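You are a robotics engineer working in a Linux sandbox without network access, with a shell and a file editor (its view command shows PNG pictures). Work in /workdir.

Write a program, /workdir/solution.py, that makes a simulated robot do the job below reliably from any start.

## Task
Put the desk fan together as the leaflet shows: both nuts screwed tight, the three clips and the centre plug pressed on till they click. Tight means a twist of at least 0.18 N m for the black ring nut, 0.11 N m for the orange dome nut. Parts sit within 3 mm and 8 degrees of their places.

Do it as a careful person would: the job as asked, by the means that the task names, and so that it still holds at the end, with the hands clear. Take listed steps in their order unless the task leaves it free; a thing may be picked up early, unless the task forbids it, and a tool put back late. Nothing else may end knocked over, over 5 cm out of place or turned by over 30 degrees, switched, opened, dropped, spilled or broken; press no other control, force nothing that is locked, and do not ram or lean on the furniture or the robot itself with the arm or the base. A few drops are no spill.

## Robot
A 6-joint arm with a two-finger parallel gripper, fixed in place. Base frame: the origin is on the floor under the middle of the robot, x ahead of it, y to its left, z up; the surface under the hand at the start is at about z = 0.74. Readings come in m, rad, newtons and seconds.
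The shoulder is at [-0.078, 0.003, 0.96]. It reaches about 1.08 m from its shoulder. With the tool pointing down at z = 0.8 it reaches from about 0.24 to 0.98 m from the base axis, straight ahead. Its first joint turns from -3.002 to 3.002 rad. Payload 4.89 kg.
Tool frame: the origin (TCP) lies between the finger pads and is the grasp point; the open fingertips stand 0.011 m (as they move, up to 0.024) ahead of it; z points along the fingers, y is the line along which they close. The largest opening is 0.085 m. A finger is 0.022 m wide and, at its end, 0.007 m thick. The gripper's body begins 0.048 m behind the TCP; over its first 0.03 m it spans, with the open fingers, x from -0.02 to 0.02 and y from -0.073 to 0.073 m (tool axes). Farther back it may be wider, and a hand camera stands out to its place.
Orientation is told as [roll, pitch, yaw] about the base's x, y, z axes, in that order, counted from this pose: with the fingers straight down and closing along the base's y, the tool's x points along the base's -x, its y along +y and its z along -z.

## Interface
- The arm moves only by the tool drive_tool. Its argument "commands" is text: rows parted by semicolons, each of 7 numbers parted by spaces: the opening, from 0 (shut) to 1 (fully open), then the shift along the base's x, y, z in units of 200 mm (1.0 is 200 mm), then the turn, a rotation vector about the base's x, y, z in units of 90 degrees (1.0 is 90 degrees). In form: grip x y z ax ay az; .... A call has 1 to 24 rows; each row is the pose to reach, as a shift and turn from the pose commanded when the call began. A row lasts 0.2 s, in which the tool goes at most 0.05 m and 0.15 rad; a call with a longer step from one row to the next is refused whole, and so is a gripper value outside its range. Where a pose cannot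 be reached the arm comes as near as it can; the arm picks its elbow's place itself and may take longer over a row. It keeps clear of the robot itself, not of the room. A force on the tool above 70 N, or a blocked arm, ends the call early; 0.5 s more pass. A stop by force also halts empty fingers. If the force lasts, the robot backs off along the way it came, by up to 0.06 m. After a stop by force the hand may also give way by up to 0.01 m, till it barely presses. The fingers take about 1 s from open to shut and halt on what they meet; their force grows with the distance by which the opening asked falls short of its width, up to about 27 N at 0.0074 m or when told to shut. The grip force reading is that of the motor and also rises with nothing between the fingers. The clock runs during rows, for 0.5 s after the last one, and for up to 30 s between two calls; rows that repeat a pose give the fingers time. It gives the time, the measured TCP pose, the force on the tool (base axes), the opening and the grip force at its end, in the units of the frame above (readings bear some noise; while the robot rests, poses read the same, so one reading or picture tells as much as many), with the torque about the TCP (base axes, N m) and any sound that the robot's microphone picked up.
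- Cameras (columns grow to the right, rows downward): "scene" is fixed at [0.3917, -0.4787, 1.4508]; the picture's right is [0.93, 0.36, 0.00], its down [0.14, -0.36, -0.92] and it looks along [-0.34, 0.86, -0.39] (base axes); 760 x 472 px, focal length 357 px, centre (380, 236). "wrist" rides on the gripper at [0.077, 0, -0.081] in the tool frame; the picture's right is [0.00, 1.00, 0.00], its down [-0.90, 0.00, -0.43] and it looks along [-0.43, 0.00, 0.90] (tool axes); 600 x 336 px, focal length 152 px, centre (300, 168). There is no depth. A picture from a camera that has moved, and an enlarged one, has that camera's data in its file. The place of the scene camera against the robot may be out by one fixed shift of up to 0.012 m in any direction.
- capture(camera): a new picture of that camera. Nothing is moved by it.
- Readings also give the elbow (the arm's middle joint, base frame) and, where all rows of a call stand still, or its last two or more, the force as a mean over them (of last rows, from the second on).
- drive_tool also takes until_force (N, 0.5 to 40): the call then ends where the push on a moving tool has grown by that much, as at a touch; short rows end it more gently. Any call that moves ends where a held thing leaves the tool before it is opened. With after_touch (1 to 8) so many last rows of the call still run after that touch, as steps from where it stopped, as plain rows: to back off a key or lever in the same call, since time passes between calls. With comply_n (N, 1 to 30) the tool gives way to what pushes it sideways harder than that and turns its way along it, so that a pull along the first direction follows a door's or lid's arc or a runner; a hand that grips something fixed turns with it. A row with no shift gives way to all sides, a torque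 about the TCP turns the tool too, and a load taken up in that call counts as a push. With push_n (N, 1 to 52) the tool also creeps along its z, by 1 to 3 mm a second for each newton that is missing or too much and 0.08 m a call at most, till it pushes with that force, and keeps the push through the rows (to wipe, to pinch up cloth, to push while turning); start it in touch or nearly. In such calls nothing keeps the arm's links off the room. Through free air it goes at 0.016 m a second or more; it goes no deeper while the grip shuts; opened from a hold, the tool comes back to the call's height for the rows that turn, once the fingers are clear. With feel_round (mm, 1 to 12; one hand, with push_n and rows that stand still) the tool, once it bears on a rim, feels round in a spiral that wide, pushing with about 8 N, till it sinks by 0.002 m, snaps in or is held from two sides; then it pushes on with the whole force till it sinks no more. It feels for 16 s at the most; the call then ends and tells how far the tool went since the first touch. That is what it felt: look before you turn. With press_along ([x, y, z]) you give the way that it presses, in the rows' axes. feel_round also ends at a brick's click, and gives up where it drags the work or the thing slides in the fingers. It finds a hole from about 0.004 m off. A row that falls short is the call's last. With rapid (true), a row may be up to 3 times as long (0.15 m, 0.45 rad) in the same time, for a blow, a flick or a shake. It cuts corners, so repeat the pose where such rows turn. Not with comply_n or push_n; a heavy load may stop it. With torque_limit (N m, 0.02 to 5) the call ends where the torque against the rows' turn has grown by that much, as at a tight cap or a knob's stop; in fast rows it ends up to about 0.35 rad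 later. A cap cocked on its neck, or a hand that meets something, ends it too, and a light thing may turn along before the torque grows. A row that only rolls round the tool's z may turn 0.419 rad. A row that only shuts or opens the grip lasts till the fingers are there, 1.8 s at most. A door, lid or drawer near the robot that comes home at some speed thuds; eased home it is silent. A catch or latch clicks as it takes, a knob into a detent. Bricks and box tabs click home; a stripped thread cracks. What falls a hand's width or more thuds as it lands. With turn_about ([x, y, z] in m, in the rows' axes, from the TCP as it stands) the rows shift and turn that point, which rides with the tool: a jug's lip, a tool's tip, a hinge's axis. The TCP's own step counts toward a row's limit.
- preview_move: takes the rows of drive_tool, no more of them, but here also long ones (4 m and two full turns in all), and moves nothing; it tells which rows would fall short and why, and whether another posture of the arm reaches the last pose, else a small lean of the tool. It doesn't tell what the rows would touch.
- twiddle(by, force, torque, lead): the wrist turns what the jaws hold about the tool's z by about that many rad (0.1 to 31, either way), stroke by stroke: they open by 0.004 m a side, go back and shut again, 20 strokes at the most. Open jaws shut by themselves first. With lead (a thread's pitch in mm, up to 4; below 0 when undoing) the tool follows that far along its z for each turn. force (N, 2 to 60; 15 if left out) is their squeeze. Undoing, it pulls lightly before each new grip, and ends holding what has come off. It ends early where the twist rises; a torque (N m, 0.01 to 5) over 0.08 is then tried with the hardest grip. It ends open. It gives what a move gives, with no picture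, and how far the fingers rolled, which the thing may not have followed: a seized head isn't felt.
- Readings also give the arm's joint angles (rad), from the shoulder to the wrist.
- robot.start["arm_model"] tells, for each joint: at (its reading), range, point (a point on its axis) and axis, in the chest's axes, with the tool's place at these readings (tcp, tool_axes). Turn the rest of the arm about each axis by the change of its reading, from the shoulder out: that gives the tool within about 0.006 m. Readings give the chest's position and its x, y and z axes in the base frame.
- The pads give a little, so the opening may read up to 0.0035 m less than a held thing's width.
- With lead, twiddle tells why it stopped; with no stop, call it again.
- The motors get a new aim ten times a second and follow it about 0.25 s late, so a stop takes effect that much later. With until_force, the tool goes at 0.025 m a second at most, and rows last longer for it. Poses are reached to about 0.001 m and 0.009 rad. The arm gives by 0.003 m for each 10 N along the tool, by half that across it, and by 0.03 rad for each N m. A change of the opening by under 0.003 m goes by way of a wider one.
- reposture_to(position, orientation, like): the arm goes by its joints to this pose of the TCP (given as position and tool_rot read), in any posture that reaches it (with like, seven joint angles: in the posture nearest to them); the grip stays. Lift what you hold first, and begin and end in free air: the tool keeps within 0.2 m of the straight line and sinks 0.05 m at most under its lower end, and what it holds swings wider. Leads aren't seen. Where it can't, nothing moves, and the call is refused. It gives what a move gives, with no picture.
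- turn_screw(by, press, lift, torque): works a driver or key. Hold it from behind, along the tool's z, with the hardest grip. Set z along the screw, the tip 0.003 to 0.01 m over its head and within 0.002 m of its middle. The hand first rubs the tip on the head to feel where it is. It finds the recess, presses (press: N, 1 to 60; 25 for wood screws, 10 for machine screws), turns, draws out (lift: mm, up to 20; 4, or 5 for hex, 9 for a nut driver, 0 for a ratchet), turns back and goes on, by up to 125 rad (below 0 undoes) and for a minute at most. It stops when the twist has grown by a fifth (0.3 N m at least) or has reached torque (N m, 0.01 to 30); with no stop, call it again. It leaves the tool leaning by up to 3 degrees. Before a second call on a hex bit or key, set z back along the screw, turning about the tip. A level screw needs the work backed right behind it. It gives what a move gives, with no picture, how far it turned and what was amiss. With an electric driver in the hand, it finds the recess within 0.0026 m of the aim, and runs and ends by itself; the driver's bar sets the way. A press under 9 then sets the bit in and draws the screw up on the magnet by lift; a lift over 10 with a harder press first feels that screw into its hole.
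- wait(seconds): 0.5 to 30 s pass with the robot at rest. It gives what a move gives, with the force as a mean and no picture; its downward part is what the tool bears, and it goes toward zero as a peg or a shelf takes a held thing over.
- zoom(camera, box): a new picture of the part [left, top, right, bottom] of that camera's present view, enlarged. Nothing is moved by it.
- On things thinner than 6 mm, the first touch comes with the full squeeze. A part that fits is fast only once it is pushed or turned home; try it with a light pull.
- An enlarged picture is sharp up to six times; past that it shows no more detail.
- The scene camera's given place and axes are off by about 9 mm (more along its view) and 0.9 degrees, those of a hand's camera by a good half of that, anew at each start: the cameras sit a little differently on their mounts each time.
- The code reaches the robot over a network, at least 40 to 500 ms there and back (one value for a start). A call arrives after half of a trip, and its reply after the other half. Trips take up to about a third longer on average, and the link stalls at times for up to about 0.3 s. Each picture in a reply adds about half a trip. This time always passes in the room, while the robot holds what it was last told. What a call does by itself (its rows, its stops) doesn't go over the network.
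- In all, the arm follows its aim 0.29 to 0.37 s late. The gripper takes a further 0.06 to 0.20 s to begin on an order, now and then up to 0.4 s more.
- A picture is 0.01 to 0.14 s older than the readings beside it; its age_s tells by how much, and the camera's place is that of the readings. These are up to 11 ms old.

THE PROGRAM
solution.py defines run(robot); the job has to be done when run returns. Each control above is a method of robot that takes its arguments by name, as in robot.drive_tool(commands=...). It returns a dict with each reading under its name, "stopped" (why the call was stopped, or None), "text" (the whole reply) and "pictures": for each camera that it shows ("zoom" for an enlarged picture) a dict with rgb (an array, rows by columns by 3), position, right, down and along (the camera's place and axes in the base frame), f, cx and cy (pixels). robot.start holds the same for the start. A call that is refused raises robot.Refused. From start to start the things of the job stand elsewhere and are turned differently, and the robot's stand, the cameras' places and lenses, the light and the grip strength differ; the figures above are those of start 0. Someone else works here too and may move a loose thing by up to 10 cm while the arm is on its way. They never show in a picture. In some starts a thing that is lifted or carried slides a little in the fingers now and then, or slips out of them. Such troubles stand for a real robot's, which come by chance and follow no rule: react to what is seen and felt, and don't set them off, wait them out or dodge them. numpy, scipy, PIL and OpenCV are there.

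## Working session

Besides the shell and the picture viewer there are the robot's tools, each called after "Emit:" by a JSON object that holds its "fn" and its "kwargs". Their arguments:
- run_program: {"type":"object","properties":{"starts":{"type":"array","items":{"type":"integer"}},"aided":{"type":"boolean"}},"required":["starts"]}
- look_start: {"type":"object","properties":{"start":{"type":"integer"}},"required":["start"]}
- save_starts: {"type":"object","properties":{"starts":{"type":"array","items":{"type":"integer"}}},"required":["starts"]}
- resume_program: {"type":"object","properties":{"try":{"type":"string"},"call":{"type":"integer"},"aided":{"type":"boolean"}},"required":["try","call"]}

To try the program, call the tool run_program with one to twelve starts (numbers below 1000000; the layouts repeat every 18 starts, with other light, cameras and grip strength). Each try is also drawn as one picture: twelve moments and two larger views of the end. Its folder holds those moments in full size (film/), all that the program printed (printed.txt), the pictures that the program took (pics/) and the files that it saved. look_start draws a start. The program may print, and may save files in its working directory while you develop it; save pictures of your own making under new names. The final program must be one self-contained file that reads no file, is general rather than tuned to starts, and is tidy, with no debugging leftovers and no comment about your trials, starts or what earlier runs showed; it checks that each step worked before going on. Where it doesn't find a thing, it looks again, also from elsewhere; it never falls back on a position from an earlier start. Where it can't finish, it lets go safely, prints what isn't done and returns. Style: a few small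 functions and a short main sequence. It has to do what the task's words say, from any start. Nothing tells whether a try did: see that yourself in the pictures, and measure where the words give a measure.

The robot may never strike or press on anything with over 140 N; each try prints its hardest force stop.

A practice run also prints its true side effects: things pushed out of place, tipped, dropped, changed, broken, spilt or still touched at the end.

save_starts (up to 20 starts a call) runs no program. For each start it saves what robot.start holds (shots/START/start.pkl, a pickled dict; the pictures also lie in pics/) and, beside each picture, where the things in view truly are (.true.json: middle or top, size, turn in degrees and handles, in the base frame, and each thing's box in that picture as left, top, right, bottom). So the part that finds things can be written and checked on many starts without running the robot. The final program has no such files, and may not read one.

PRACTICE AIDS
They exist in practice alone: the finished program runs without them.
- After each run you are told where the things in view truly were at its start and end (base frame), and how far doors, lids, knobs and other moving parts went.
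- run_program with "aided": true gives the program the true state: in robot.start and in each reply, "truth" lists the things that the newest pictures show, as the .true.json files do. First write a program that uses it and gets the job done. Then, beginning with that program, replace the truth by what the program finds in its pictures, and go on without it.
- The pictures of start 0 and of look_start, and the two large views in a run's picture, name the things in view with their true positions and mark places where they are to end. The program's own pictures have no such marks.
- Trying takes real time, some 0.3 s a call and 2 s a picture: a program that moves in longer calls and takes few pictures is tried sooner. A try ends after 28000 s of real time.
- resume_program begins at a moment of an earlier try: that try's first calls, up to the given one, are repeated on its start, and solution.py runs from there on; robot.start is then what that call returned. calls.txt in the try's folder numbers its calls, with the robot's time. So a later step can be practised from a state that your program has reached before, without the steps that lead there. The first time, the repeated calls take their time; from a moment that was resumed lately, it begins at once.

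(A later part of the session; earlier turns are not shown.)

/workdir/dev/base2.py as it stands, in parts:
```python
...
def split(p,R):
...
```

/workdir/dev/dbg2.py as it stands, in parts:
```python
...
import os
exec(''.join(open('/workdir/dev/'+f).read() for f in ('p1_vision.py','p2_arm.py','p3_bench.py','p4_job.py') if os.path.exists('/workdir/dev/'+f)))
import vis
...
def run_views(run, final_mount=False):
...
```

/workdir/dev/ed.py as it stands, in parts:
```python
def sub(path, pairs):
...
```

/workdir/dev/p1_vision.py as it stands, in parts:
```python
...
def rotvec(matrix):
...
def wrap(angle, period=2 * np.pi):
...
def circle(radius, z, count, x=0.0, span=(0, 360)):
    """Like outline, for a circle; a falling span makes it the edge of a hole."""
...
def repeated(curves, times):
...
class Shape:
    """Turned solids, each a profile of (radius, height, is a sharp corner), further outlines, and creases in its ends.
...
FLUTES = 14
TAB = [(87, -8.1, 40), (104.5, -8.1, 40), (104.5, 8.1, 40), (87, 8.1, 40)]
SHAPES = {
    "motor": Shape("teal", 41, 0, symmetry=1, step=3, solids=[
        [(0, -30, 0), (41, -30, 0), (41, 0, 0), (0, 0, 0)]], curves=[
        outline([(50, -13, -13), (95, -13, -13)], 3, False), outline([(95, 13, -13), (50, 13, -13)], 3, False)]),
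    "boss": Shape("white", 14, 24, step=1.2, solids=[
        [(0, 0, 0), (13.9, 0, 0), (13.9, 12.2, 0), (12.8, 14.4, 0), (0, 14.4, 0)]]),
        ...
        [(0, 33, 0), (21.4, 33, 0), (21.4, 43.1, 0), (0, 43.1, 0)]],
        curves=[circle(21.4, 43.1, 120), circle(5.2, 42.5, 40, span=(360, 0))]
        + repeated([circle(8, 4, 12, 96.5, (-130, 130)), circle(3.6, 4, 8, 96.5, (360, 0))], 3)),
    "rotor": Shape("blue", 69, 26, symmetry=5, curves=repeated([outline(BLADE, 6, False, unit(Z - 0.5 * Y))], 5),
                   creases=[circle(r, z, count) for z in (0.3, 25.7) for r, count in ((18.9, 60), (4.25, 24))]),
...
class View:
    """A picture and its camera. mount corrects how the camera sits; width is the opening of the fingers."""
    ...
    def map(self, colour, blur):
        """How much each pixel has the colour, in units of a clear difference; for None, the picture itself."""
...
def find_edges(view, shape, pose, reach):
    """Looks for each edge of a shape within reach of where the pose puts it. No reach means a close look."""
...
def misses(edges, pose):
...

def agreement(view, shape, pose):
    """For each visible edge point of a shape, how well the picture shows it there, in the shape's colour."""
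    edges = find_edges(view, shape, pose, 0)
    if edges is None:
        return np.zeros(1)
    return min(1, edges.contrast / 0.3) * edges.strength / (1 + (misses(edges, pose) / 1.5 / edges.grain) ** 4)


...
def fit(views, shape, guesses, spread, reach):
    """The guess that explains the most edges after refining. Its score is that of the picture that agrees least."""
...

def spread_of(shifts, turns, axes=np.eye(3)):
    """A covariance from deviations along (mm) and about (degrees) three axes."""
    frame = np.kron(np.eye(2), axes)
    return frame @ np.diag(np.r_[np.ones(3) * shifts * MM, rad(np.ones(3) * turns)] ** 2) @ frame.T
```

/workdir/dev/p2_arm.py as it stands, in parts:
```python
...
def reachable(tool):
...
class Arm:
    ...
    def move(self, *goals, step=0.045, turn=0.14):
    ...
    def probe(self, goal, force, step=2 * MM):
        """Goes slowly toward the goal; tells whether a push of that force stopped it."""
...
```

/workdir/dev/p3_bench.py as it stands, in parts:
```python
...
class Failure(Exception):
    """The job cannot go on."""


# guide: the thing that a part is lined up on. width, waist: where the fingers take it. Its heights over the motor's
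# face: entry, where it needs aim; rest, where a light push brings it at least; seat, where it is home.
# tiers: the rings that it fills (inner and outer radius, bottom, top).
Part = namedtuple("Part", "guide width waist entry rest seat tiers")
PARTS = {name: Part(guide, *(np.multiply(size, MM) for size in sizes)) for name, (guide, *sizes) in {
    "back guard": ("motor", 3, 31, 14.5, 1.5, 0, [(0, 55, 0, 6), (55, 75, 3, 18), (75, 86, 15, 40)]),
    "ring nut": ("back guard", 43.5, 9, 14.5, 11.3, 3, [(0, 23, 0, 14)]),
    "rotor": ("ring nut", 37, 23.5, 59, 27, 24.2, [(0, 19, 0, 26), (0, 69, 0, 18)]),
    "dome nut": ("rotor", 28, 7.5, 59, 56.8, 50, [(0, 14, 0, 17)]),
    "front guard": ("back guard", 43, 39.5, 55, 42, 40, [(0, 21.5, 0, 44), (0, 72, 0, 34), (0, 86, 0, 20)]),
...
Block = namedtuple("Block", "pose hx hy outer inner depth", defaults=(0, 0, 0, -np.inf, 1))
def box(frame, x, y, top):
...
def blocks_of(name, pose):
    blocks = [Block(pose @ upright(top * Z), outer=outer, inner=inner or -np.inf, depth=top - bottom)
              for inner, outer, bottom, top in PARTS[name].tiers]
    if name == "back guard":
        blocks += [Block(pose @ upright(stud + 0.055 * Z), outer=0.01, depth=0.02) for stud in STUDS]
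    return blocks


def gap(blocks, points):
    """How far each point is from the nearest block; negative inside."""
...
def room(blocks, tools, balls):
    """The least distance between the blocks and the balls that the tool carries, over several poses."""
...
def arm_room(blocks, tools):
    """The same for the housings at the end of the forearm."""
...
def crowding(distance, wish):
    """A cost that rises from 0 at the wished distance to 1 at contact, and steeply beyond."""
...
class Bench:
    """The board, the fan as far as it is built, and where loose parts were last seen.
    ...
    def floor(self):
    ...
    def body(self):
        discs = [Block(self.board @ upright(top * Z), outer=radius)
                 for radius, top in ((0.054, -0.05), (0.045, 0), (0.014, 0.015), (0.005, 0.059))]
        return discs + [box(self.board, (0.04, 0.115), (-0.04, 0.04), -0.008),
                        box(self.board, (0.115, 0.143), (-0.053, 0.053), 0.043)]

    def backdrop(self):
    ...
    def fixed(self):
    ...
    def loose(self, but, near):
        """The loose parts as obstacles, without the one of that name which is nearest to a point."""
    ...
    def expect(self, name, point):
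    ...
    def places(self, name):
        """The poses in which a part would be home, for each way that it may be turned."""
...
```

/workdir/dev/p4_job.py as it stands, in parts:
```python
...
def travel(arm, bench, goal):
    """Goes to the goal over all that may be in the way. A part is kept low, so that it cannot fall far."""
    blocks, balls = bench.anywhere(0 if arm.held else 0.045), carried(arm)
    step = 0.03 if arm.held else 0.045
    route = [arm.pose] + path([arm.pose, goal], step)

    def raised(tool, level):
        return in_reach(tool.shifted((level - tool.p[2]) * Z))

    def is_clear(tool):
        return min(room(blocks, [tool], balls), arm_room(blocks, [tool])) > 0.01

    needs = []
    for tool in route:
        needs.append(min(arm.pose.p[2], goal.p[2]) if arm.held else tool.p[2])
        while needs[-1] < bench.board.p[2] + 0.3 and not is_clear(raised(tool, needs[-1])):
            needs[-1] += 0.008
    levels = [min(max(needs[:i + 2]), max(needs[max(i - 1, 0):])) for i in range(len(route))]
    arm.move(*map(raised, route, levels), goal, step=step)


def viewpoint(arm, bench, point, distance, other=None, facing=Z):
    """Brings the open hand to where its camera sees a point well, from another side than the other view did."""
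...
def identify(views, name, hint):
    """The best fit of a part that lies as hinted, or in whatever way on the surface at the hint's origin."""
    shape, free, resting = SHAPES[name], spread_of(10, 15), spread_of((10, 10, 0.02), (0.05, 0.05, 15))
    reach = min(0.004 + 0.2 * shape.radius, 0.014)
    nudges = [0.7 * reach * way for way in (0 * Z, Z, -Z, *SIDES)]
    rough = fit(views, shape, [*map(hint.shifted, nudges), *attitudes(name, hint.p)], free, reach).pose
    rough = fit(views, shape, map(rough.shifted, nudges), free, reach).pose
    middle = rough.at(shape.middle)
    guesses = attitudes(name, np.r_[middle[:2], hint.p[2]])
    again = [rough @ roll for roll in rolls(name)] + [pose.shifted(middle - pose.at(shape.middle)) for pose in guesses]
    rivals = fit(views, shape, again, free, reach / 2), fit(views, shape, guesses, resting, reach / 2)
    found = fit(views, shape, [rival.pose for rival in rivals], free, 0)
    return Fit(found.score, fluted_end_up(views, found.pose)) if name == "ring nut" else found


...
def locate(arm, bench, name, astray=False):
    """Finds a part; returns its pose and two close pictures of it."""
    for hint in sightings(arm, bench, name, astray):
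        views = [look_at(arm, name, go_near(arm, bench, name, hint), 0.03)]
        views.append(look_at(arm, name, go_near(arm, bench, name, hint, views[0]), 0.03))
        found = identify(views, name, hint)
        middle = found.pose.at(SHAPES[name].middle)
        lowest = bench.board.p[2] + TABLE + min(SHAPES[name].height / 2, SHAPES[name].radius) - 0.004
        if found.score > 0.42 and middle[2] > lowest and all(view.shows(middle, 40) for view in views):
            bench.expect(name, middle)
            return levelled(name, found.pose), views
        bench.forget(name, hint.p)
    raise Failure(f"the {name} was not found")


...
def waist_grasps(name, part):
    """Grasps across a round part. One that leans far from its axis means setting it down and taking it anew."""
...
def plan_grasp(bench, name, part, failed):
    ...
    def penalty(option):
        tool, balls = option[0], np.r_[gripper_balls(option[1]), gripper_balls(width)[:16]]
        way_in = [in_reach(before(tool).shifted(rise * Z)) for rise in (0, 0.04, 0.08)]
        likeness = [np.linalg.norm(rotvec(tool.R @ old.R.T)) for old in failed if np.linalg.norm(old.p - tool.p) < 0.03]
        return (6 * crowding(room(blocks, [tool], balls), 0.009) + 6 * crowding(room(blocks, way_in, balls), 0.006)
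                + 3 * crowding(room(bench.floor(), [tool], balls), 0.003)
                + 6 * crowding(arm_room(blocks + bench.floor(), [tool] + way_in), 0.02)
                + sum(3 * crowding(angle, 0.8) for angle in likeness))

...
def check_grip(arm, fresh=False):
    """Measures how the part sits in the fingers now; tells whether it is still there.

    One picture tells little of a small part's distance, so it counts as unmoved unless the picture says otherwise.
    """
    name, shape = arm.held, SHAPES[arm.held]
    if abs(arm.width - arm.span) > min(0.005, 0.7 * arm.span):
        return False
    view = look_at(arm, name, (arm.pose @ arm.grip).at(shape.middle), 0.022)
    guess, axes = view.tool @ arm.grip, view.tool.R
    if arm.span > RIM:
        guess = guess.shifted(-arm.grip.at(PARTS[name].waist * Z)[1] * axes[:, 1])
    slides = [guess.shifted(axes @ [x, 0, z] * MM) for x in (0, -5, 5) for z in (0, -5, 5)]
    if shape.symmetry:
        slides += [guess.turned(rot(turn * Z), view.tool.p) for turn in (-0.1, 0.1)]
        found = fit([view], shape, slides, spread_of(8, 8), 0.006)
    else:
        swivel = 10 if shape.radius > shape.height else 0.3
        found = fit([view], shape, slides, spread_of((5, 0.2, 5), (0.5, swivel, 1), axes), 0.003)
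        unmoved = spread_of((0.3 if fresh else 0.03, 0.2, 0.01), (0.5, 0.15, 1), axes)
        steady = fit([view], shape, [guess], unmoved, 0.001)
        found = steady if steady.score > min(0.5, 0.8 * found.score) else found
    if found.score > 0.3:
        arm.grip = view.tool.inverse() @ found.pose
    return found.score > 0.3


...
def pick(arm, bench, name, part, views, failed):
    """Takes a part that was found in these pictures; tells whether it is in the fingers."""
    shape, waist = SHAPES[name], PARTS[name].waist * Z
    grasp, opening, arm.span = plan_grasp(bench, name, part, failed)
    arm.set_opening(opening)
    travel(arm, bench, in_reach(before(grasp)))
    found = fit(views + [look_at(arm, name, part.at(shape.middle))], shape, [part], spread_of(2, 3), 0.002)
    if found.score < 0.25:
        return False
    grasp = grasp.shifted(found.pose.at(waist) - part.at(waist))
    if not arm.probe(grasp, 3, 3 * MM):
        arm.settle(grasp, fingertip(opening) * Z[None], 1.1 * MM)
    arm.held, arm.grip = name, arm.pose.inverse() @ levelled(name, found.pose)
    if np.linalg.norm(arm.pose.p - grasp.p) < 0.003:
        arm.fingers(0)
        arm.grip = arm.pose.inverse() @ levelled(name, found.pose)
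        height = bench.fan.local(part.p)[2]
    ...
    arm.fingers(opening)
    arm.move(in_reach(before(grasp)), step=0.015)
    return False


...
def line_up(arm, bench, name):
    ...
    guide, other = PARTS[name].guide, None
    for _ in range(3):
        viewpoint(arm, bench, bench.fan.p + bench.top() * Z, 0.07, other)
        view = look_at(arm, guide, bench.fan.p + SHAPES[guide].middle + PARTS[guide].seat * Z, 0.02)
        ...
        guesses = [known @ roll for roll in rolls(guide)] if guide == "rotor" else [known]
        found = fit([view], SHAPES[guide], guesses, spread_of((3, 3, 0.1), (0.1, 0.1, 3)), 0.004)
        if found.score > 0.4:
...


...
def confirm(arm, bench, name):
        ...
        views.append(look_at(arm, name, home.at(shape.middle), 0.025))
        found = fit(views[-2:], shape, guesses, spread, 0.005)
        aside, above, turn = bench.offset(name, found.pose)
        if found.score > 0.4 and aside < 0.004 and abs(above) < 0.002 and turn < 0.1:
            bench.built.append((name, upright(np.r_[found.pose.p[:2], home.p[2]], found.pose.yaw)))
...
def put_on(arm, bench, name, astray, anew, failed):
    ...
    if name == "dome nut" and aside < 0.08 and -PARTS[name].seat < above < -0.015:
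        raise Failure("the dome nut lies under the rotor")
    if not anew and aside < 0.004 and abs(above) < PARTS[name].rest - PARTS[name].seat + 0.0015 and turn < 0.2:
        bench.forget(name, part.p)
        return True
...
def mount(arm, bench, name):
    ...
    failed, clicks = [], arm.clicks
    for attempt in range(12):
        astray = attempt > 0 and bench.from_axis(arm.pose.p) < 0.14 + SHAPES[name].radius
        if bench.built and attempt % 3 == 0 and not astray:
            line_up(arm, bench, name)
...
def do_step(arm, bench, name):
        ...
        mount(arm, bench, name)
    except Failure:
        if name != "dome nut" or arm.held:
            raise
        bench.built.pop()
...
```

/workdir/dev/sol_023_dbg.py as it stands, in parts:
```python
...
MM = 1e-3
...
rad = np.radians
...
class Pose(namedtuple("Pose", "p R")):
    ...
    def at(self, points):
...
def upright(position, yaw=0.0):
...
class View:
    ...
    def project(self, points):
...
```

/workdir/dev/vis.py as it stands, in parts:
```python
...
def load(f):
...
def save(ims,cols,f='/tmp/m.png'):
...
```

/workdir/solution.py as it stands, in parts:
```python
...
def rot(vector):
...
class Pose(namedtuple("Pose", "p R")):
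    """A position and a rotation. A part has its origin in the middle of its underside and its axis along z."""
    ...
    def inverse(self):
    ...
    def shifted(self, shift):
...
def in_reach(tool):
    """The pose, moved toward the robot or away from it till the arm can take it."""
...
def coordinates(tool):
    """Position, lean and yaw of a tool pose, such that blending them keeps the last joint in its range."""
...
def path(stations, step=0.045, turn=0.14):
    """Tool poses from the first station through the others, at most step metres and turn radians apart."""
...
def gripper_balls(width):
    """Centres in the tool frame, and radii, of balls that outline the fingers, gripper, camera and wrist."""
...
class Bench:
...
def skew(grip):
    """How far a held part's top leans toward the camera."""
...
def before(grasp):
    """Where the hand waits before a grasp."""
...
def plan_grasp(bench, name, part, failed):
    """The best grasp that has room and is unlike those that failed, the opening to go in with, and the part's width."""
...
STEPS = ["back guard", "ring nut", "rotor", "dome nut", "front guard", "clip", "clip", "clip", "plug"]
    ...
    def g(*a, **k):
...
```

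```bash
cd /workdir; python3 dev/ov.py 024_start99 73 76 raw; ls runs/024_start99 runs/024_start99/film
```

```text
76 dome nut 0.68 p[508.   624.55 751.5 ] tilt[0.  0.4] yaw1.1
runs/024_start99:
calls.txt
film
film.png
fits.pkl
log.txt
pics
printed.txt
solution.py
views.pkl

runs/024_start99/film:
00_0s.png
01_46s.png
02_108s.png
03_162s.png
04_276s.png
05_400s.png
06_698s.png
07_990s.png
08_1232s.png
09_1440s.png
10_1806s.png
11_2117s.png
```

```bash
cd /workdir; cat dev/dbg.py | head -60; cat > /tmp/c.py <<'E'
exec(open('/workdir/dev/dbg2.py').read())
V=run_views('024_start99',True)
fan=upright(np.array([449.9,534.6,813.9])*MM,rad(89.6))
def drawbox(img,v,x,y,z,col,s):
    c=np.array([[a,b,d] for a in x for b in y for d in z])*MM
    u=v.project(fan.at(c))*s+ (s-1)/2
    for i in range(8):
        for j in range(i):
            if bin(i^j).count('1')==1: cv2.line(img,tuple(u[i].round().astype(int)),tuple(u[j].round().astype(int)),col,1,cv2.LINE_AA)
ims=[]
for i in (73,69,72,13):
    v=V[i]; s=4
    img=cv2.resize(v.rgb.clip(0,255).astype(np.uint8),None,fx=s,fy=s,interpolation=cv2.INTER_CUBIC)
    drawbox(img,v,(40,115),(-40,40),(-62,-8),(255,0,0),s); drawbox(img,v,(115,143),(-53,53),(-62,43),(255,255,0),s)
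    u=(v.project(fan.at(np.array([.09,-.02,-.02])))*s).astype(int)
    img=cv2.copyMakeBorder(img,400,400,400,400,cv2.BORDER_CONSTANT)
    ims.append(img[u[1]+400-300:u[1]+400+300,u[0]+400-350:u[0]+400+350])
from PIL import Image
Image.fromarray(np.vstack([np.hstack(ims[:2]),np.hstack(ims[2:])])).save('/tmp/m.png')
E
python3 /tmp/c.py
```

```text
import sys,time,pickle,glob; sys.path.insert(0,'/workdir/dev')
from p1_vision import *
import vis
from vis import save,pics
np.set_printoptions(precision=2,suppress=True,linewidth=200)
def overlay(view,shape,pose,k=1.0,crop=None):
    im=cv2.resize(view.rgb.astype(np.uint8),None,fx=k,fy=k,interpolation=cv2.INTER_CUBIC)
    e=find_edges(view,shape,pose,0)
    if e:
        q=e.strength/(1+(misses(e,pose)/1.5/e.grain)**4)
        for u,s in zip(view.project(pose.at(e.points)),q):
            cv2.circle(im,tuple(int(x) for x in np.round(((u+.5)*k-.5)*8)),9,(0,255,0) if s>0.5 else (255,0,255),-1,cv2.LINE_AA,3)
    if crop:
        c=(view.project(pose.at(shape.middle))*k).astype(int); im=np.pad(im,((crop,crop),(crop,crop),(0,0)))
        c=np.clip(c,0,np.array(im.shape[1::-1])-2*crop); im=im[c[1]:c[1]+2*crop,c[0]:c[0]+2*crop]
    return im
def show(pose): return f'p{(pose.p*1e3).round(2)} tilt{np.degrees(rotvec(swing(Z,pose.axis)))[:2].round(1)} yaw{np.degrees(pose.yaw):.1f}'
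```

View /tmp/m.png

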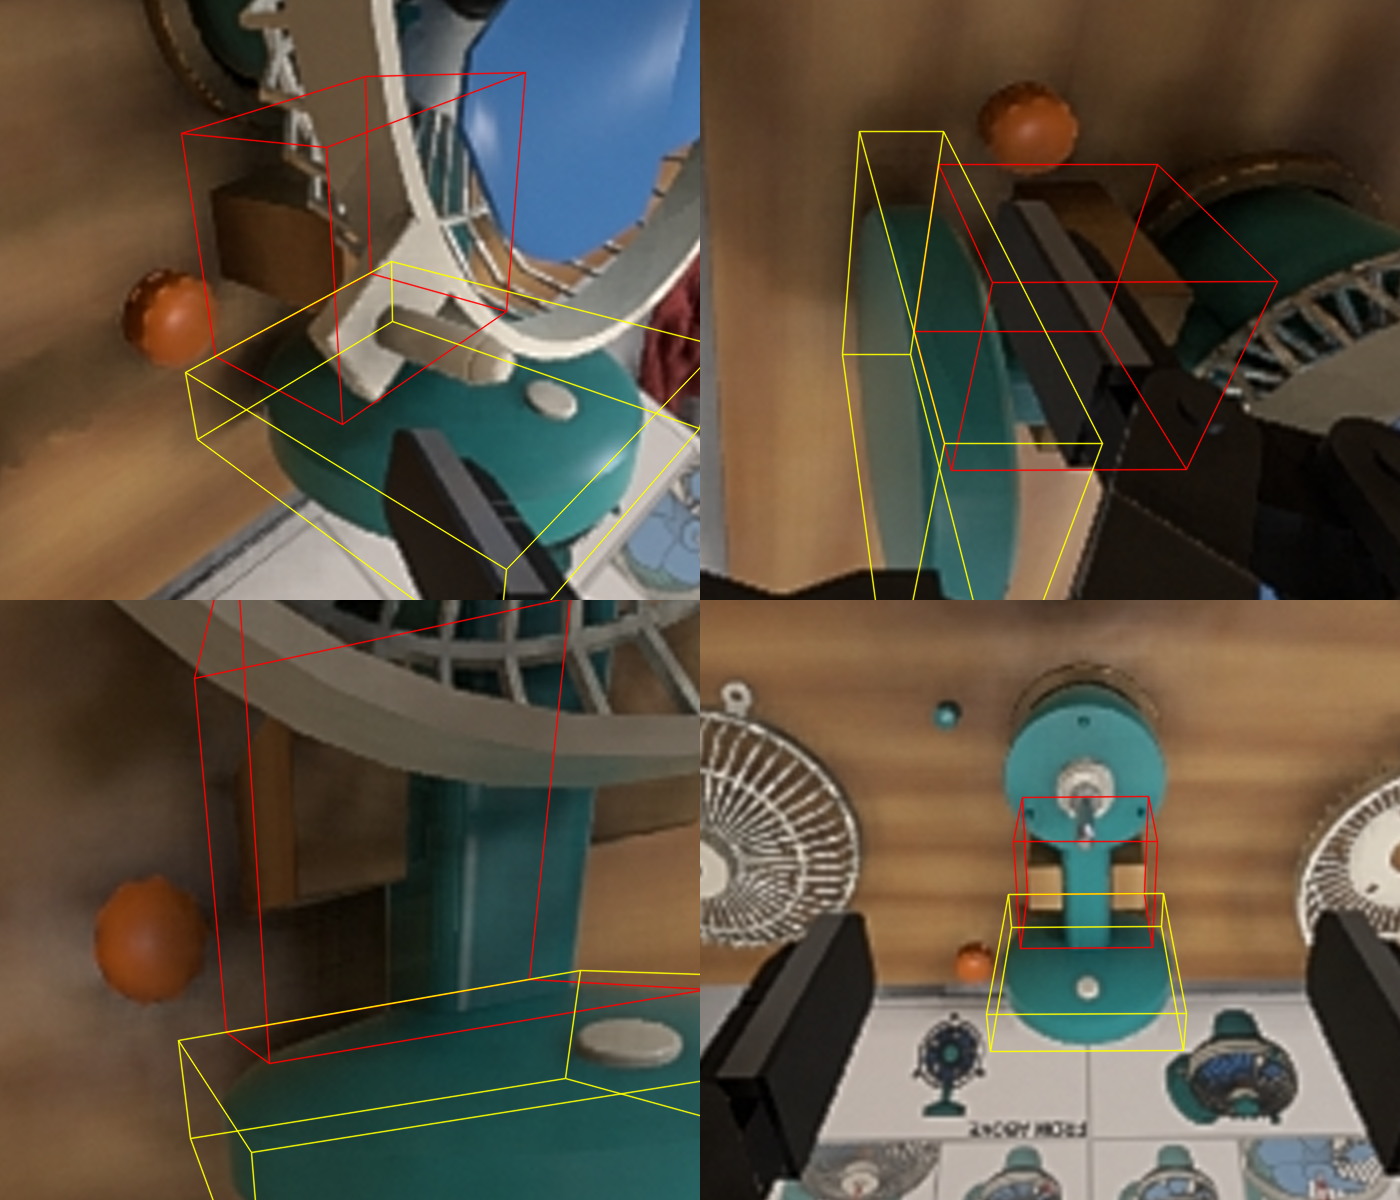

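```bash
cd /workdir; cat > /tmp/c.py <<'E'
exec(open('/workdir/dev/dbg2.py').read())
V=run_views('024_start99',True)
fan=upright(np.array([449.9,534.6,813.9])*MM,rad(89.6))
def line(img,u,col):
    cv2.polylines(img,[np.round(u*8).astype(np.int32)],False,col,1,cv2.LINE_AA,3)
def drawbox(img,v,x,y,z,col,s):
    c=np.array([[a,b,d] for a in x for b in y for d in z])*MM
    u=v.project(fan.at(c))*s+ (s-1)/2
    for i in range(8):
        for j in range(i):
            if bin(i^j).count('1')==1: line(img,u[[i,j]],col)
def disc(img,v,x,zc,r,col,s):
    t=np.linspace(0,2*np.pi,80); c=np.c_[0*t+x,r*np.cos(t),zc+r*np.sin(t)]*MM
    line(img,v.project(fan.at(c))*s+(s-1)/2,col)
ims=[]
for i in (73,72,6,7,8,11):
    v=V[i]; s=3 if v.wide else 1.5
    img=cv2.resize(v.rgb.clip(0,255).astype(np.uint8),None,fx=s,fy=s,interpolation=cv2.INTER_CUBIC)
    img=(255*(img/255.)**.7).astype(np.uint8)
    drawbox(img,v,(64,88),(-37,37),(-62,-28),(255,0,0),s); drawbox(img,v,(40,118),(-13,13),(-36,-10),(0,0,255),s)
    for x in (118,140): disc(img,v,x,-11,51,(255,255,0),s)
    u=(v.project(fan.at(np.array([.09,-.0,-.02])))*s).astype(int)
    img=cv2.copyMakeBorder(img,600,600,600,600,cv2.BORDER_CONSTANT)
    ims.append(img[u[1]+600-250:u[1]+600+250,u[0]+600-250:u[0]+600+250])
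from PIL import Image
Image.fromarray(np.vstack([np.hstack(ims[:3]),np.hstack(ims[3:])])).save('/tmp/m.png')
E
python3 /tmp/c.py
```

```text
(no output)
```

View /tmp/m.png

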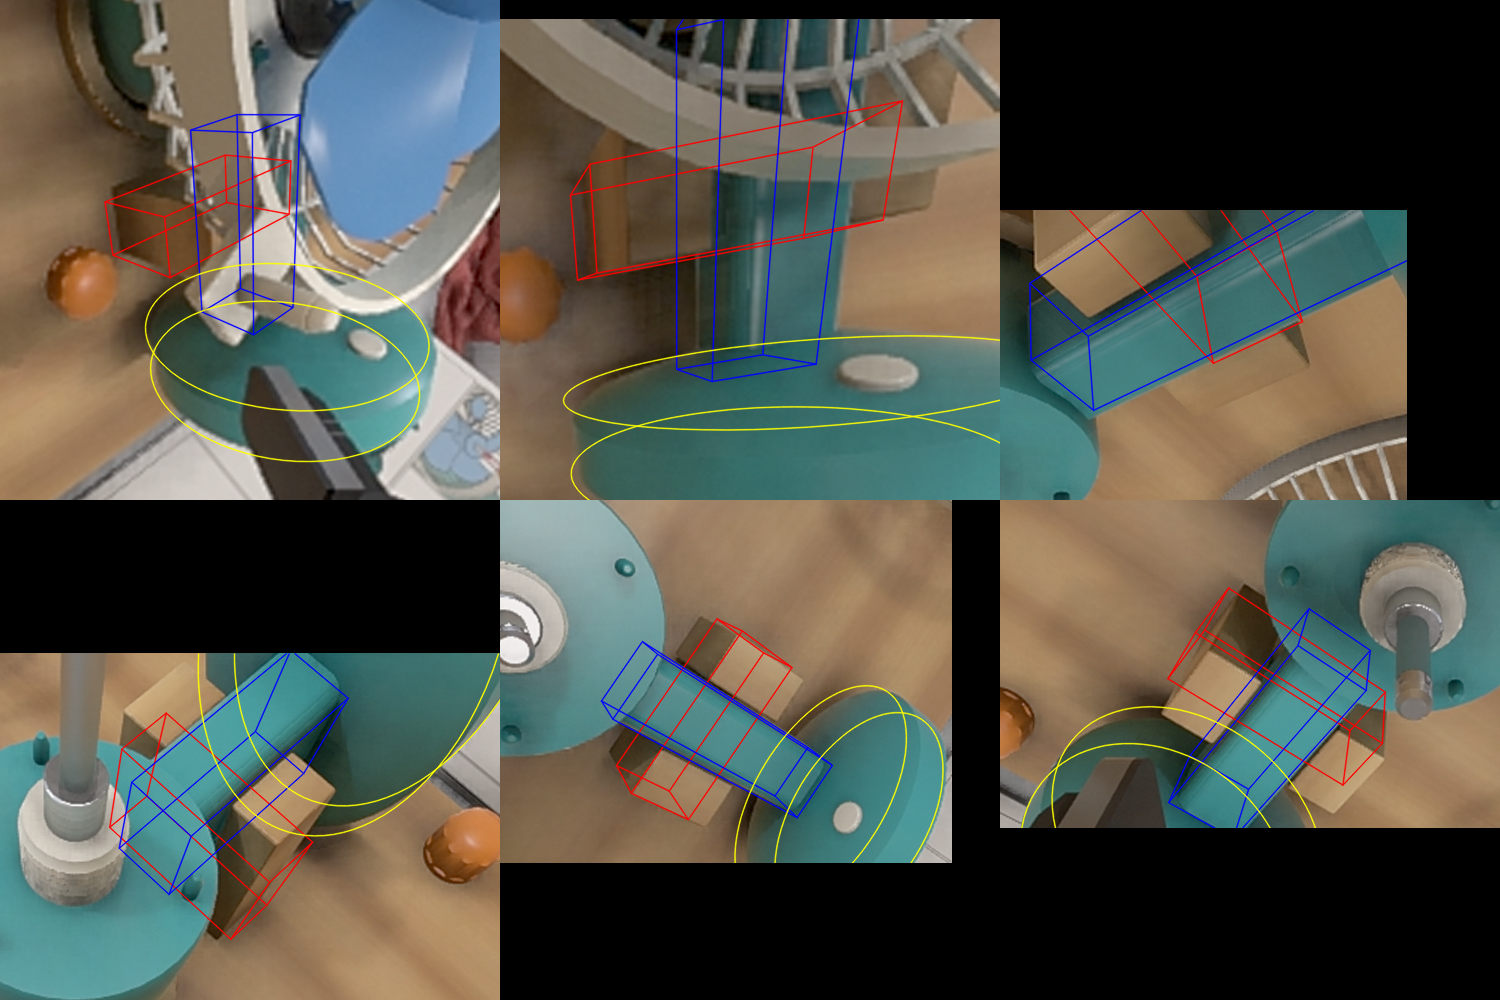

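```bash
cd /workdir; sed -i 's/(64,88),(-37,37),(-62,-28)/(60,85),(-34,34),(-62,-10)/; s/(40,118),(-13,13),(-36,-10)/(40,121),(-13,13),(-38,-13)/; s/for x in (118,140): disc(img,v,x,-11,51/for x in (121,141): disc(img,v,x,-12,50/' /tmp/c.py; python3 /tmp/c.py
```

```text
(no output)
```

View /tmp/m.png

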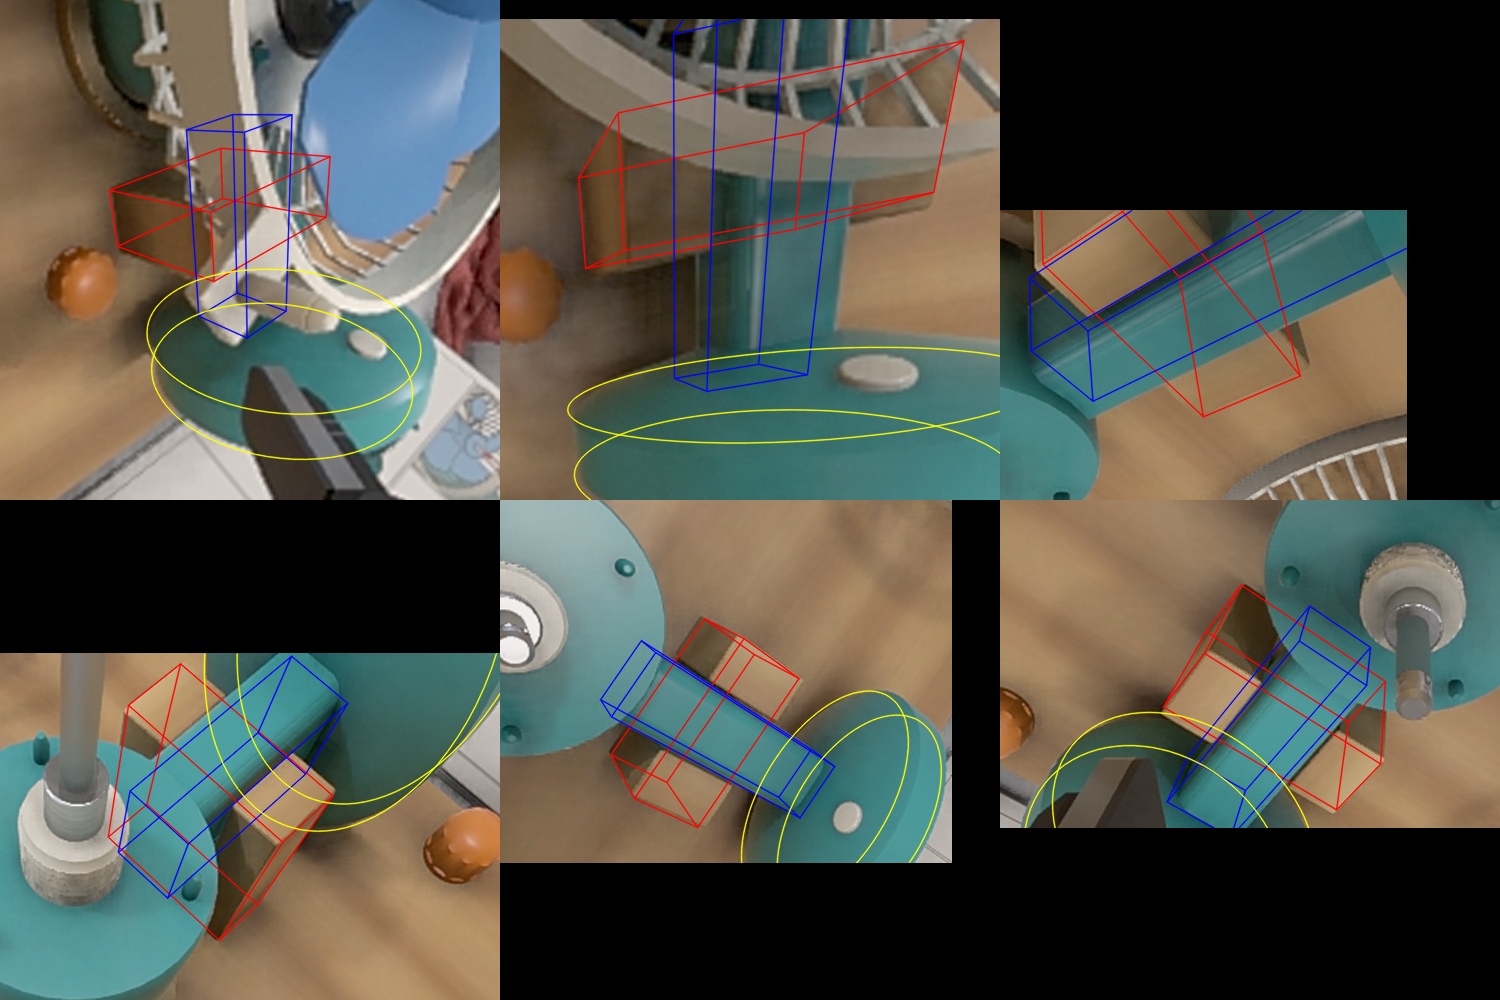

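```bash
cd /workdir/dev; cp ../solution.py sol_024_dbg.py; cat ed.py; python3 - <<'E'
exec(open('ed.py').read())
sub('p3_bench.py',[('''        discs = [Block(self.board @ upright(top * Z), outer=radius)
                 for radius, top in ((0.054, -0.05), (0.045, 0), (0.014, 0.015), (0.005, 0.059))]
        return discs + [box(self.board, (0.04, 0.115), (-0.04, 0.04), -0.008),
                        box(self.board, (0.115, 0.143), (-0.053, 0.053), 0.043)]
''','''        """The motor in its cradle, the boss and the shaft; the neck, the posts beside it and the foot."""
        discs = [Block(self.board @ upright(top * Z), outer=radius)
                 for radius, top in ((0.054, -0.05), (0.045, 0), (0.014, 0.015), (0.005, 0.059))]
        return discs + [box(self.board, (0.04, 0.12), (-0.016, 0.016), -0.012),
                        box(self.board, (0.059, 0.086), (-0.036, 0.036), -0.009),
                        Block(self.board @ Pose(np.array([0.143, 0, -0.011]), rot(rad(90) * Y)), outer=0.053, depth=0.024)]
''')])
E
cat > /tmp/d.py <<'E'
exec(open('/workdir/dev/dbg2.py').read())
def showt(tool): c=coordinates(tool); return f'p{(c[:3]*1e3).round(1)} lean{np.degrees(c[3:5]).round(0)} yaw{np.degrees(c[5]):.0f}'
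fan=upright(np.array([449.9,534.6,813.9])*MM,rad(89.6))
def mk(n,fg=True):
    b=Bench(fan)
    for name in STEPS[:n]: b.built.append((name,b.places(name)[0]))
    if fg and n<5: b.expect('front guard',np.array([.669,.597,.77]))
    return b
def rooms(b,name,part,g):
    tool,op,w=g; blocks=b.fixed()+b.loose(name,part.p); balls=np.r_[gripper_balls(op),gripper_balls(w)[:16]]
    way=[in_reach(before(tool).shifted(r*Z)) for r in np.arange(0,.1,.01)]
    return np.array([room(blocks,path([before(tool),tool],.005),balls),room(blocks,way,balls),room(b.floor(),[tool],balls),arm_room(blocks+b.floor(),[tool]+way)])*1e3
if __name__=='__main__':
  b=mk(3); part=upright([.508,.6247,.7519]); failed=[]
  for k in range(5):
    t=time.time(); g=plan_grasp(b,'dome nut',part,failed); failed.append(g[0])
    print(showt(g[0]),g[1],'skew %.0f'%np.degrees(skew(g[0].inverse()@part)),rooms(b,'dome nut',part,g).round(1),'%.1fs'%(time.time()-t))
E
python3 /tmp/d.py; grep -E "< plan_grasp" ../runs/024_start99/log.txt | cut -c1-120
```

```text
def sub(path, pairs):
    path='/workdir/dev/'+path; s=open(path).read()
    for a,b in pairs:
        assert s.count(a)==1,(path,a,s.count(a))
        s=s.replace(a,b)
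    open(path,'w').write(s)
def redef(path, name, text):
    """replace top-level def name"""
    import re
    path='/workdir/dev/'+path; s=open(path).read(); a=s.index(f'\ndef {name}(')+1
    m=re.compile(r'\n\n\n(?=\S)').search(s,a); b=m.start()+1 if m else len(s)
    open(path,'w').write(s[:a]+text.strip('\n')+'\n'+s[b:])
p[518.  624.7 778.9] lean[ 0. 35.] yaw0 0.035 skew 35 [ 0.2  0.2  1.7 91.9] 62.7s
p[518.  624.7 778.9] lean[ 0. 35.] yaw0 0.035 skew 35 [ 0.2  0.2  1.7 91.9] 62.2s
p[518.  624.7 778.9] lean[ 0. 35.] yaw0 0.035 skew 35 [ 0.2  0.2  1.7 91.9] 70.4s
p[522.5 627.3 776.6] lean[-4. 24.] yaw190 0.035 skew -24 [-1.2 -5.3 -1.  99.7] 67.6s
p[518.  624.7 778.9] lean[ 0. 35.] yaw0 0.035 skew 35 [ 0.2  0.2  1.7 91.9] 72.0s
   67    < plan_grasp p[463.2 440.  780.3] lean[-0.  0.] yaw60 0.0263 skew -0
  115    < plan_grasp p[532.2 514.8 780.3] lean[0. 0.] yaw140 0.0263 skew -0
  162     < plan_grasp p[310.9 584.2 802.3] lean[0. 0.] yaw65 0.015 skew 0
  218     < plan_grasp p[244.6 439.6 778.8] lean[0. 0.] yaw50 0.05550000000000001 skew 0
  391     < plan_grasp p[ 22.7 421.3 794.1] lean[0. 0.] yaw77 0.049 skew 0
  455     < plan_grasp p[533.9 704.7 780.2] lean[0. 8.] yaw180 0.04 skew -8
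  535     < plan_grasp p[518.  624.7 778.4] lean[-0. 35.] yaw0 0.035 skew 35
  627     < plan_grasp p[520.3 616.  775.6] lean[21. 56.] yaw-20 0.04 skew 60
  739     < plan_grasp p[519.1 613.5 775.5] lean[30. 52.] yaw-30 0.035 skew 60
  854     < plan_grasp p[517.5 623.6 777.7] lean[-4. 24.] yaw10 0.035 skew 24
  942     < plan_grasp p[520.  616.  775.5] lean[21. 56.] yaw-20 0.04 skew 60
 1054     < plan_grasp p[520.1 615.9 775.8] lean[21. 56.] yaw-20 0.04 skew 60
 1168     < plan_grasp p[520.1 624.  776.6] lean[-4. 24.] yaw190 0.04 skew -24
 1277     < plan_grasp p[238.3 529.1 778. ] lean[-0.  0.] yaw60 0.04 skew 0
 1440     < plan_grasp p[445.5 529.9 892.5] lean[-0.  0.] yaw40 0.04 skew -0
 1508     < plan_grasp p[445.6 529.8 892.7] lean[-0.  0.] yaw80 0.04 skew -0
 1562     < plan_grasp p[446.  530.2 892.5] lean[-0.  0.] yaw-100 0.04 skew -0
 1676    < plan_grasp p[445.3 530.  880.1] lean[-0. -0.] yaw44 0.049 skew 0
 1757    < plan_grasp p[445.5 530.2 880.3] lean[-0. -0.] yaw-7 0.049 skew 0
 1844    < plan_grasp p[445.7 530.4 880.2] lean[-0. -1.] yaw86 0.049 skew 0
 1930    < plan_grasp p[445.8 530.  880.4] lean[ 0. -0.] yaw-83 0.049 skew 0
 2012    < plan_grasp p[445.1 529.7 880.3] lean[ 0. -1.] yaw187 0.049 skew 0
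 2097    < plan_grasp p[445.4 530.4 880.4] lean[ 0. -0.] yaw135 0.049 skew -0
```

```bash
cd /workdir/dev; cat > /tmp/e.py <<'E'
exec(open('/tmp/d.py').read().split("if __name__")[0])
def best_rooms(b,name,part,top=6):
    blocks=b.fixed()+b.loose(name,part.p); w=PARTS[name].width
    opts=[(c,t) for c,t in waist_grasps(name,part) if reachable(t)]
    balls=np.r_[gripper_balls(w+.007),gripper_balls(w)[:16]]
    P=np.array([t.at(balls[:,:3]) for c,t in opts]); B=np.array([before(t).p-t.p for c,t in opts])
    r=np.full(len(opts),1.)
    for sh in (0*B,B/2,B,B+.02*Z,B+.04*Z,B+.06*Z,B+.08*Z):
        k=r>-.003
        r[k]=np.minimum(r[k],(gap(blocks,P[k]+sh[k,None])-balls[:,3]).min(1))
    fl=(gap(b.floor(),P)-balls[:,3]).min(1); r[fl<0]=-1
    return opts,r
if __name__=='__main__':
  part=upright([.508,.6247,.7519])
  for fg in (True,False):
    b=mk(3,fg); t=time.time(); opts,r=best_rooms(b,'dome nut',part); print(len(opts),time.time()-t)
    for i in np.argsort(-r)[:8]: print(fg,'%.1f'%(r[i]*1e3),'cost %.1f'%opts[i][0],showt(opts[i][1]),'skew %.0f'%np.degrees(skew(opts[i][1].inverse()@part)))
E
python3 /tmp/e.py
```

```text
2399 1.6115775108337402
True 3.8 cost 3.9 p[521.9 622.2 776.2] lean[ 8. 47.] yaw-10 skew 48
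True 1.7 cost 3.6 p[517.8 626.4 778.9] lean[-6. 34.] yaw10 skew 35
True 0.5 cost 4.4 p[519.6 622.7 778.8] lean[ 8. 47.] yaw-10 skew 48
True 0.5 cost 3.7 p[517.8 623.  777.1] lean[ 8. 47.] yaw-10 skew 48
True 0.2 cost 3.6 p[518.  624.7 778.9] lean[ 0. 35.] yaw0 skew 35
True -1.5 cost 3.4 p[513.6 625.7 778.9] lean[-6. 34.] yaw10 skew 35
True -1.6 cost 4.1 p[515.  625.9 780.9] lean[-6. 34.] yaw10 skew 35
True -2.5 cost 4.1 p[515.1 624.7 780.9] lean[ 0. 35.] yaw-0 skew 35
2399 1.401090383529663
False 3.8 cost 3.9 p[521.9 622.2 776.2] lean[ 8. 47.] yaw-10 skew 48
False 1.7 cost 3.6 p[517.8 626.4 778.9] lean[-6. 34.] yaw10 skew 35
False 0.5 cost 4.4 p[519.6 622.7 778.8] lean[ 8. 47.] yaw-10 skew 48
False 0.5 cost 3.7 p[517.8 623.  777.1] lean[ 8. 47.] yaw-10 skew 48
False 0.2 cost 3.6 p[518.  624.7 778.9] lean[ 0. 35.] yaw0 skew 35
False -0.7 cost 4.8 p[522.6 619.4 775.9] lean[21. 56.] yaw-20 skew 60
False -1.5 cost 3.4 p[513.6 625.7 778.9] lean[-6. 34.] yaw10 skew 35
False -1.6 cost 4.1 p[515.  625.9 780.9] lean[-6. 34.] yaw10 skew 35
```

```bash
cd /workdir/dev; python3 - <<'E'
exec(open('ed.py').read())
sub('p1_vision.py',[
('''TAB = [(87, -8.1, 40), (104.5, -8.1, 40), (104.5, 8.1, 40), (87, 8.1, 40)]
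''','''TAB = [(87, -8.1, 40), (104.5, -8.1, 40), (104.5, 8.1, 40), (87, 8.1, 40)]
EYELETS = repeated([circle(8, 4, 24, 96.5, (-130, 130)), circle(3.6, 4, 16, 96.5, (360, 0))], 3)
'''),
('''        curves=[circle(21.4, 43.1, 120), circle(5.2, 42.5, 40, span=(360, 0))]
        + repeated([circle(8, 4, 12, 96.5, (-130, 130)), circle(3.6, 4, 8, 96.5, (360, 0))], 3)),
''','''        curves=[circle(21.4, 43.1, 120), circle(5.2, 42.5, 40, span=(360, 0))] + [curve[:, ::2] for curve in EYELETS]),
    "eyelets": Shape("white", 105, 4, curves=EYELETS),
'''),
('''def agreement(view, shape, pose):
    """For each visible edge point of a shape, how well the picture shows it there, in the shape's colour."""
    edges = find_edges(view, shape, pose, 0)
    if edges is None:
        return np.zeros(1)
    return min(1, edges.contrast / 0.3) * edges.strength / (1 + (misses(edges, pose) / 1.5 / edges.grain) ** 4)
''','''def hits(edges, pose):
    return edges.strength / (1 + (misses(edges, pose) / 1.5 / edges.grain) ** 4)


def agreement(view, shape, pose):
    """For each visible edge point of a shape, how well the picture shows it there, in the shape's colour."""
    edges = find_edges(view, shape, pose, 0)
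    return min(1, edges.contrast / 0.3) * hits(edges, pose) if edges else np.zeros(1)
'''),
('''def spread_of(shifts''','''def fit_part(views, name, guesses, spread, reach):
    """Like fit. Only its eyelets tell how the front guard is turned, so they are looked for all round it."""
    def evidence(pose):
        found = filter(None, (find_edges(view, SHAPES["eyelets"], pose, 0) for view in views))
        return sum((hits(edges, pose) - 0.3).sum() for edges in found)

    first = fit(views, SHAPES[name], guesses, spread, reach)
    if name != "front guard":
        return first
    best = max((first.pose @ upright(0 * Z, turn) for turn in rad(np.arange(-60, 60, 1.5))), key=evidence)
    return fit(views, SHAPES[name], [best], spread, 0) if evidence(best) > max(evidence(first.pose), 0) + 4 else first


def spread_of(shifts'''),
])
sub('p3_bench.py',[
('''    """The job cannot go on."""
''','''    """The job cannot go on."""


class Lost(Failure):
    """A part is nowhere to be had."""
'''),
('''        return discs + [box(self.board, (0.04, 0.12), (-0.016, 0.016), -0.012),
                        box(self.board, (0.059, 0.086), (-0.036, 0.036), -0.009),
                        Block(self.board @ Pose(np.array([0.143, 0, -0.011]), rot(rad(90) * Y)), outer=0.053, depth=0.024)]
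''','''        foot = Block(self.board @ Pose(np.array([0.143, 0, -0.011]), rot(rad(90) * Y)), outer=0.053, depth=0.024)
        return discs + [box(self.board, (0.04, 0.12), (-0.016, 0.016), -0.012),
                        box(self.board, (0.059, 0.086), (-0.036, 0.036), -0.009), foot]
'''),
('''outer=0.01, depth=0.02) for stud''','''outer=0.011, depth=0.02) for stud'''),
])
sub('p4_job.py',[
('''    """Goes to the goal over all that may be in the way. A part is kept low, so that it cannot fall far."""
''','''    """Goes to the goal over all that may be in the way, and feels its way down where there is little room.

    A part is kept low, so that it cannot fall far.
    """
'''),
('''    arm.move(*map(raised, route, levels), goal, step=step)
''','''    way = list(map(raised, route, levels))
    if room(bench.fixed(), path([way[-1], goal], 0.01), balls) > 0.004:
        arm.move(*way, goal, step=step)
    else:
        arm.move(*way, step=step)
        arm.probe(goal, 4, 5 * MM)
'''),
('''    found = fit(views, shape, [rival.pose for rival in rivals], free, 0)
''','''    found = fit_part(views, name, [rival.pose for rival in rivals], free, 0)
'''),
('''    raise Failure(f"the {name} was not found")''','''    raise Lost(f"the {name} was not found")'''),
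('''sum(3 * crowding(angle, 0.8)''','''sum(6 * crowding(angle, 0.8)'''),
('''        found = fit([view], shape, slides, spread_of(8, 8), 0.006)
''','''        found = fit_part([view], name, slides, spread_of(8, 8), 0.006)
'''),
('''    travel(arm, bench, in_reach(before(grasp)))
    found =''','''    travel(arm, bench, in_reach(before(grasp)))
    start = arm.pose
    found ='''),
('''    arm.move(in_reach(before(grasp)), step=0.015)
    return False''','''    arm.move(start, step=0.015)
    return False'''),
('''    for _ in range(3):
        viewpoint(arm, bench, bench.fan.p + bench.top() * Z, 0.07, other)''','''    for reach in (0.004, 0.008, 0.012):
        viewpoint(arm, bench, bench.fan.p + bench.top() * Z, 0.07, other)'''),
('''spread_of((3, 3, 0.1), (0.1, 0.1, 3)), 0.004)''','''spread_of((3, 3, 0.1), (0.1, 0.1, 3)), reach)'''),
('''        found = fit(views[-2:], shape, guesses, spread, 0.005)''','''        found = fit_part(views[-2:], name, guesses, spread, 0.005)'''),
('''        if found.score > 0.4 and aside < 0.004 and abs(above) < 0.002 and turn < 0.1:''','''        if found.score > 0.4 and aside < 0.006 and abs(above) < 0.002 and turn < 0.09:'''),
('''        raise Failure("the dome nut lies under the rotor")
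    if not anew and aside < 0.004 and abs(above) < PARTS[name].rest - PARTS[name].seat + 0.0015 and turn < 0.2:
''','''        raise Lost("the dome nut lies under the rotor")
    is_down = abs(above) < PARTS[name].rest - PARTS[name].seat + 0.0015
    if not anew and is_down and aside < 0.005 and turn < (0.09 if "guard" in name else 0.2):
'''),
('''    for attempt in range(12):''','''    for attempt in range(15):'''),
('''        if bench.built and attempt % 3 == 0 and not astray:''','''        if bench.built and not astray:'''),
('''    except Failure:
        if name != "dome nut" or arm.held:
''','''    except Lost:
        if name != "dome nut":
'''),
])
E
cat > /tmp/b2.py <<'E'
exec(open('/workdir/dev/dbg2.py').read())
D=pickle.load(open('/workdir/dev/fgroll.pkl','rb'))
def mkv(d):
    v=View.__new__(View); v.__dict__=dict(d); v.given,v.tool,v.camera=Pose(*v.given),Pose(*v.tool),Pose(*v.camera); v.rgb=v.rgb.astype(np.float32); v.maps={}; return v
rng=np.random.default_rng(0); bad=0; t0=time.time()
for run,i,d,p,sc in D:
    v=mkv(d); p=Pose(*p); out=[]
    for t in (0,rng.choice([-1,1])*rng.uniform(6,50)):
        f=fit_part([v],'front guard',[p@upright(0*Z,rad(t))],spread_of(8,8),0.006)
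        out.append((round(t),round(float(np.degrees(rotvec(p.R.T@f.pose.R))[2]),1),round(f.score,2)))
    if max(abs(wrap(o[1],120)) for o in out)>1.0: print(run,i,'w%.0f'%(v.width*1e3),'%.2f'%sc,out); bad+=1
print(bad,len(D),time.time()-t0)
E
python3 /tmp/b2.py
```

```text
018_start63 118 w85 0.38 [(0, 0.1, np.float64(0.32)), (21, 20.7, np.float64(0.29))]
018_start63 119 w85 0.38 [(0, 0.3, np.float64(0.32)), (23, 23.8, np.float64(0.31))]
018_start64 92 w43 0.51 [(0, 0.1, np.float64(0.55)), (33, 33.8, np.float64(0.47))]
018_start64 93 w43 0.53 [(0, 7.0, np.float64(0.58)), (-43, -43.1, np.float64(0.54))]
023_start75 129 w42 0.70 [(0, 0.0, np.float64(0.71)), (38, 38.1, np.float64(0.6))]
024_start93 88 w41 0.54 [(0, 0.0, np.float64(0.53)), (12, 12.4, np.float64(0.5))]
024_start98 84 w39 0.42 [(0, 10.0, np.float64(0.52)), (39, 9.9, np.float64(0.52))]
024_start98 85 w39 0.42 [(0, 9.7, np.float64(0.47)), (27, 9.7, np.float64(0.5))]
024_start98 86 w85 0.62 [(0, 9.6, np.float64(0.67)), (44, 9.6, np.float64(0.69))]
024_start98 87 w85 0.66 [(0, 9.8, np.float64(0.72)), (-19, 9.8, np.float64(0.71))]
024_start98 97 w85 0.62 [(0, 11.0, np.float64(0.71)), (40, 11.1, np.float64(0.7))]
11 192 141.52275586128235
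```

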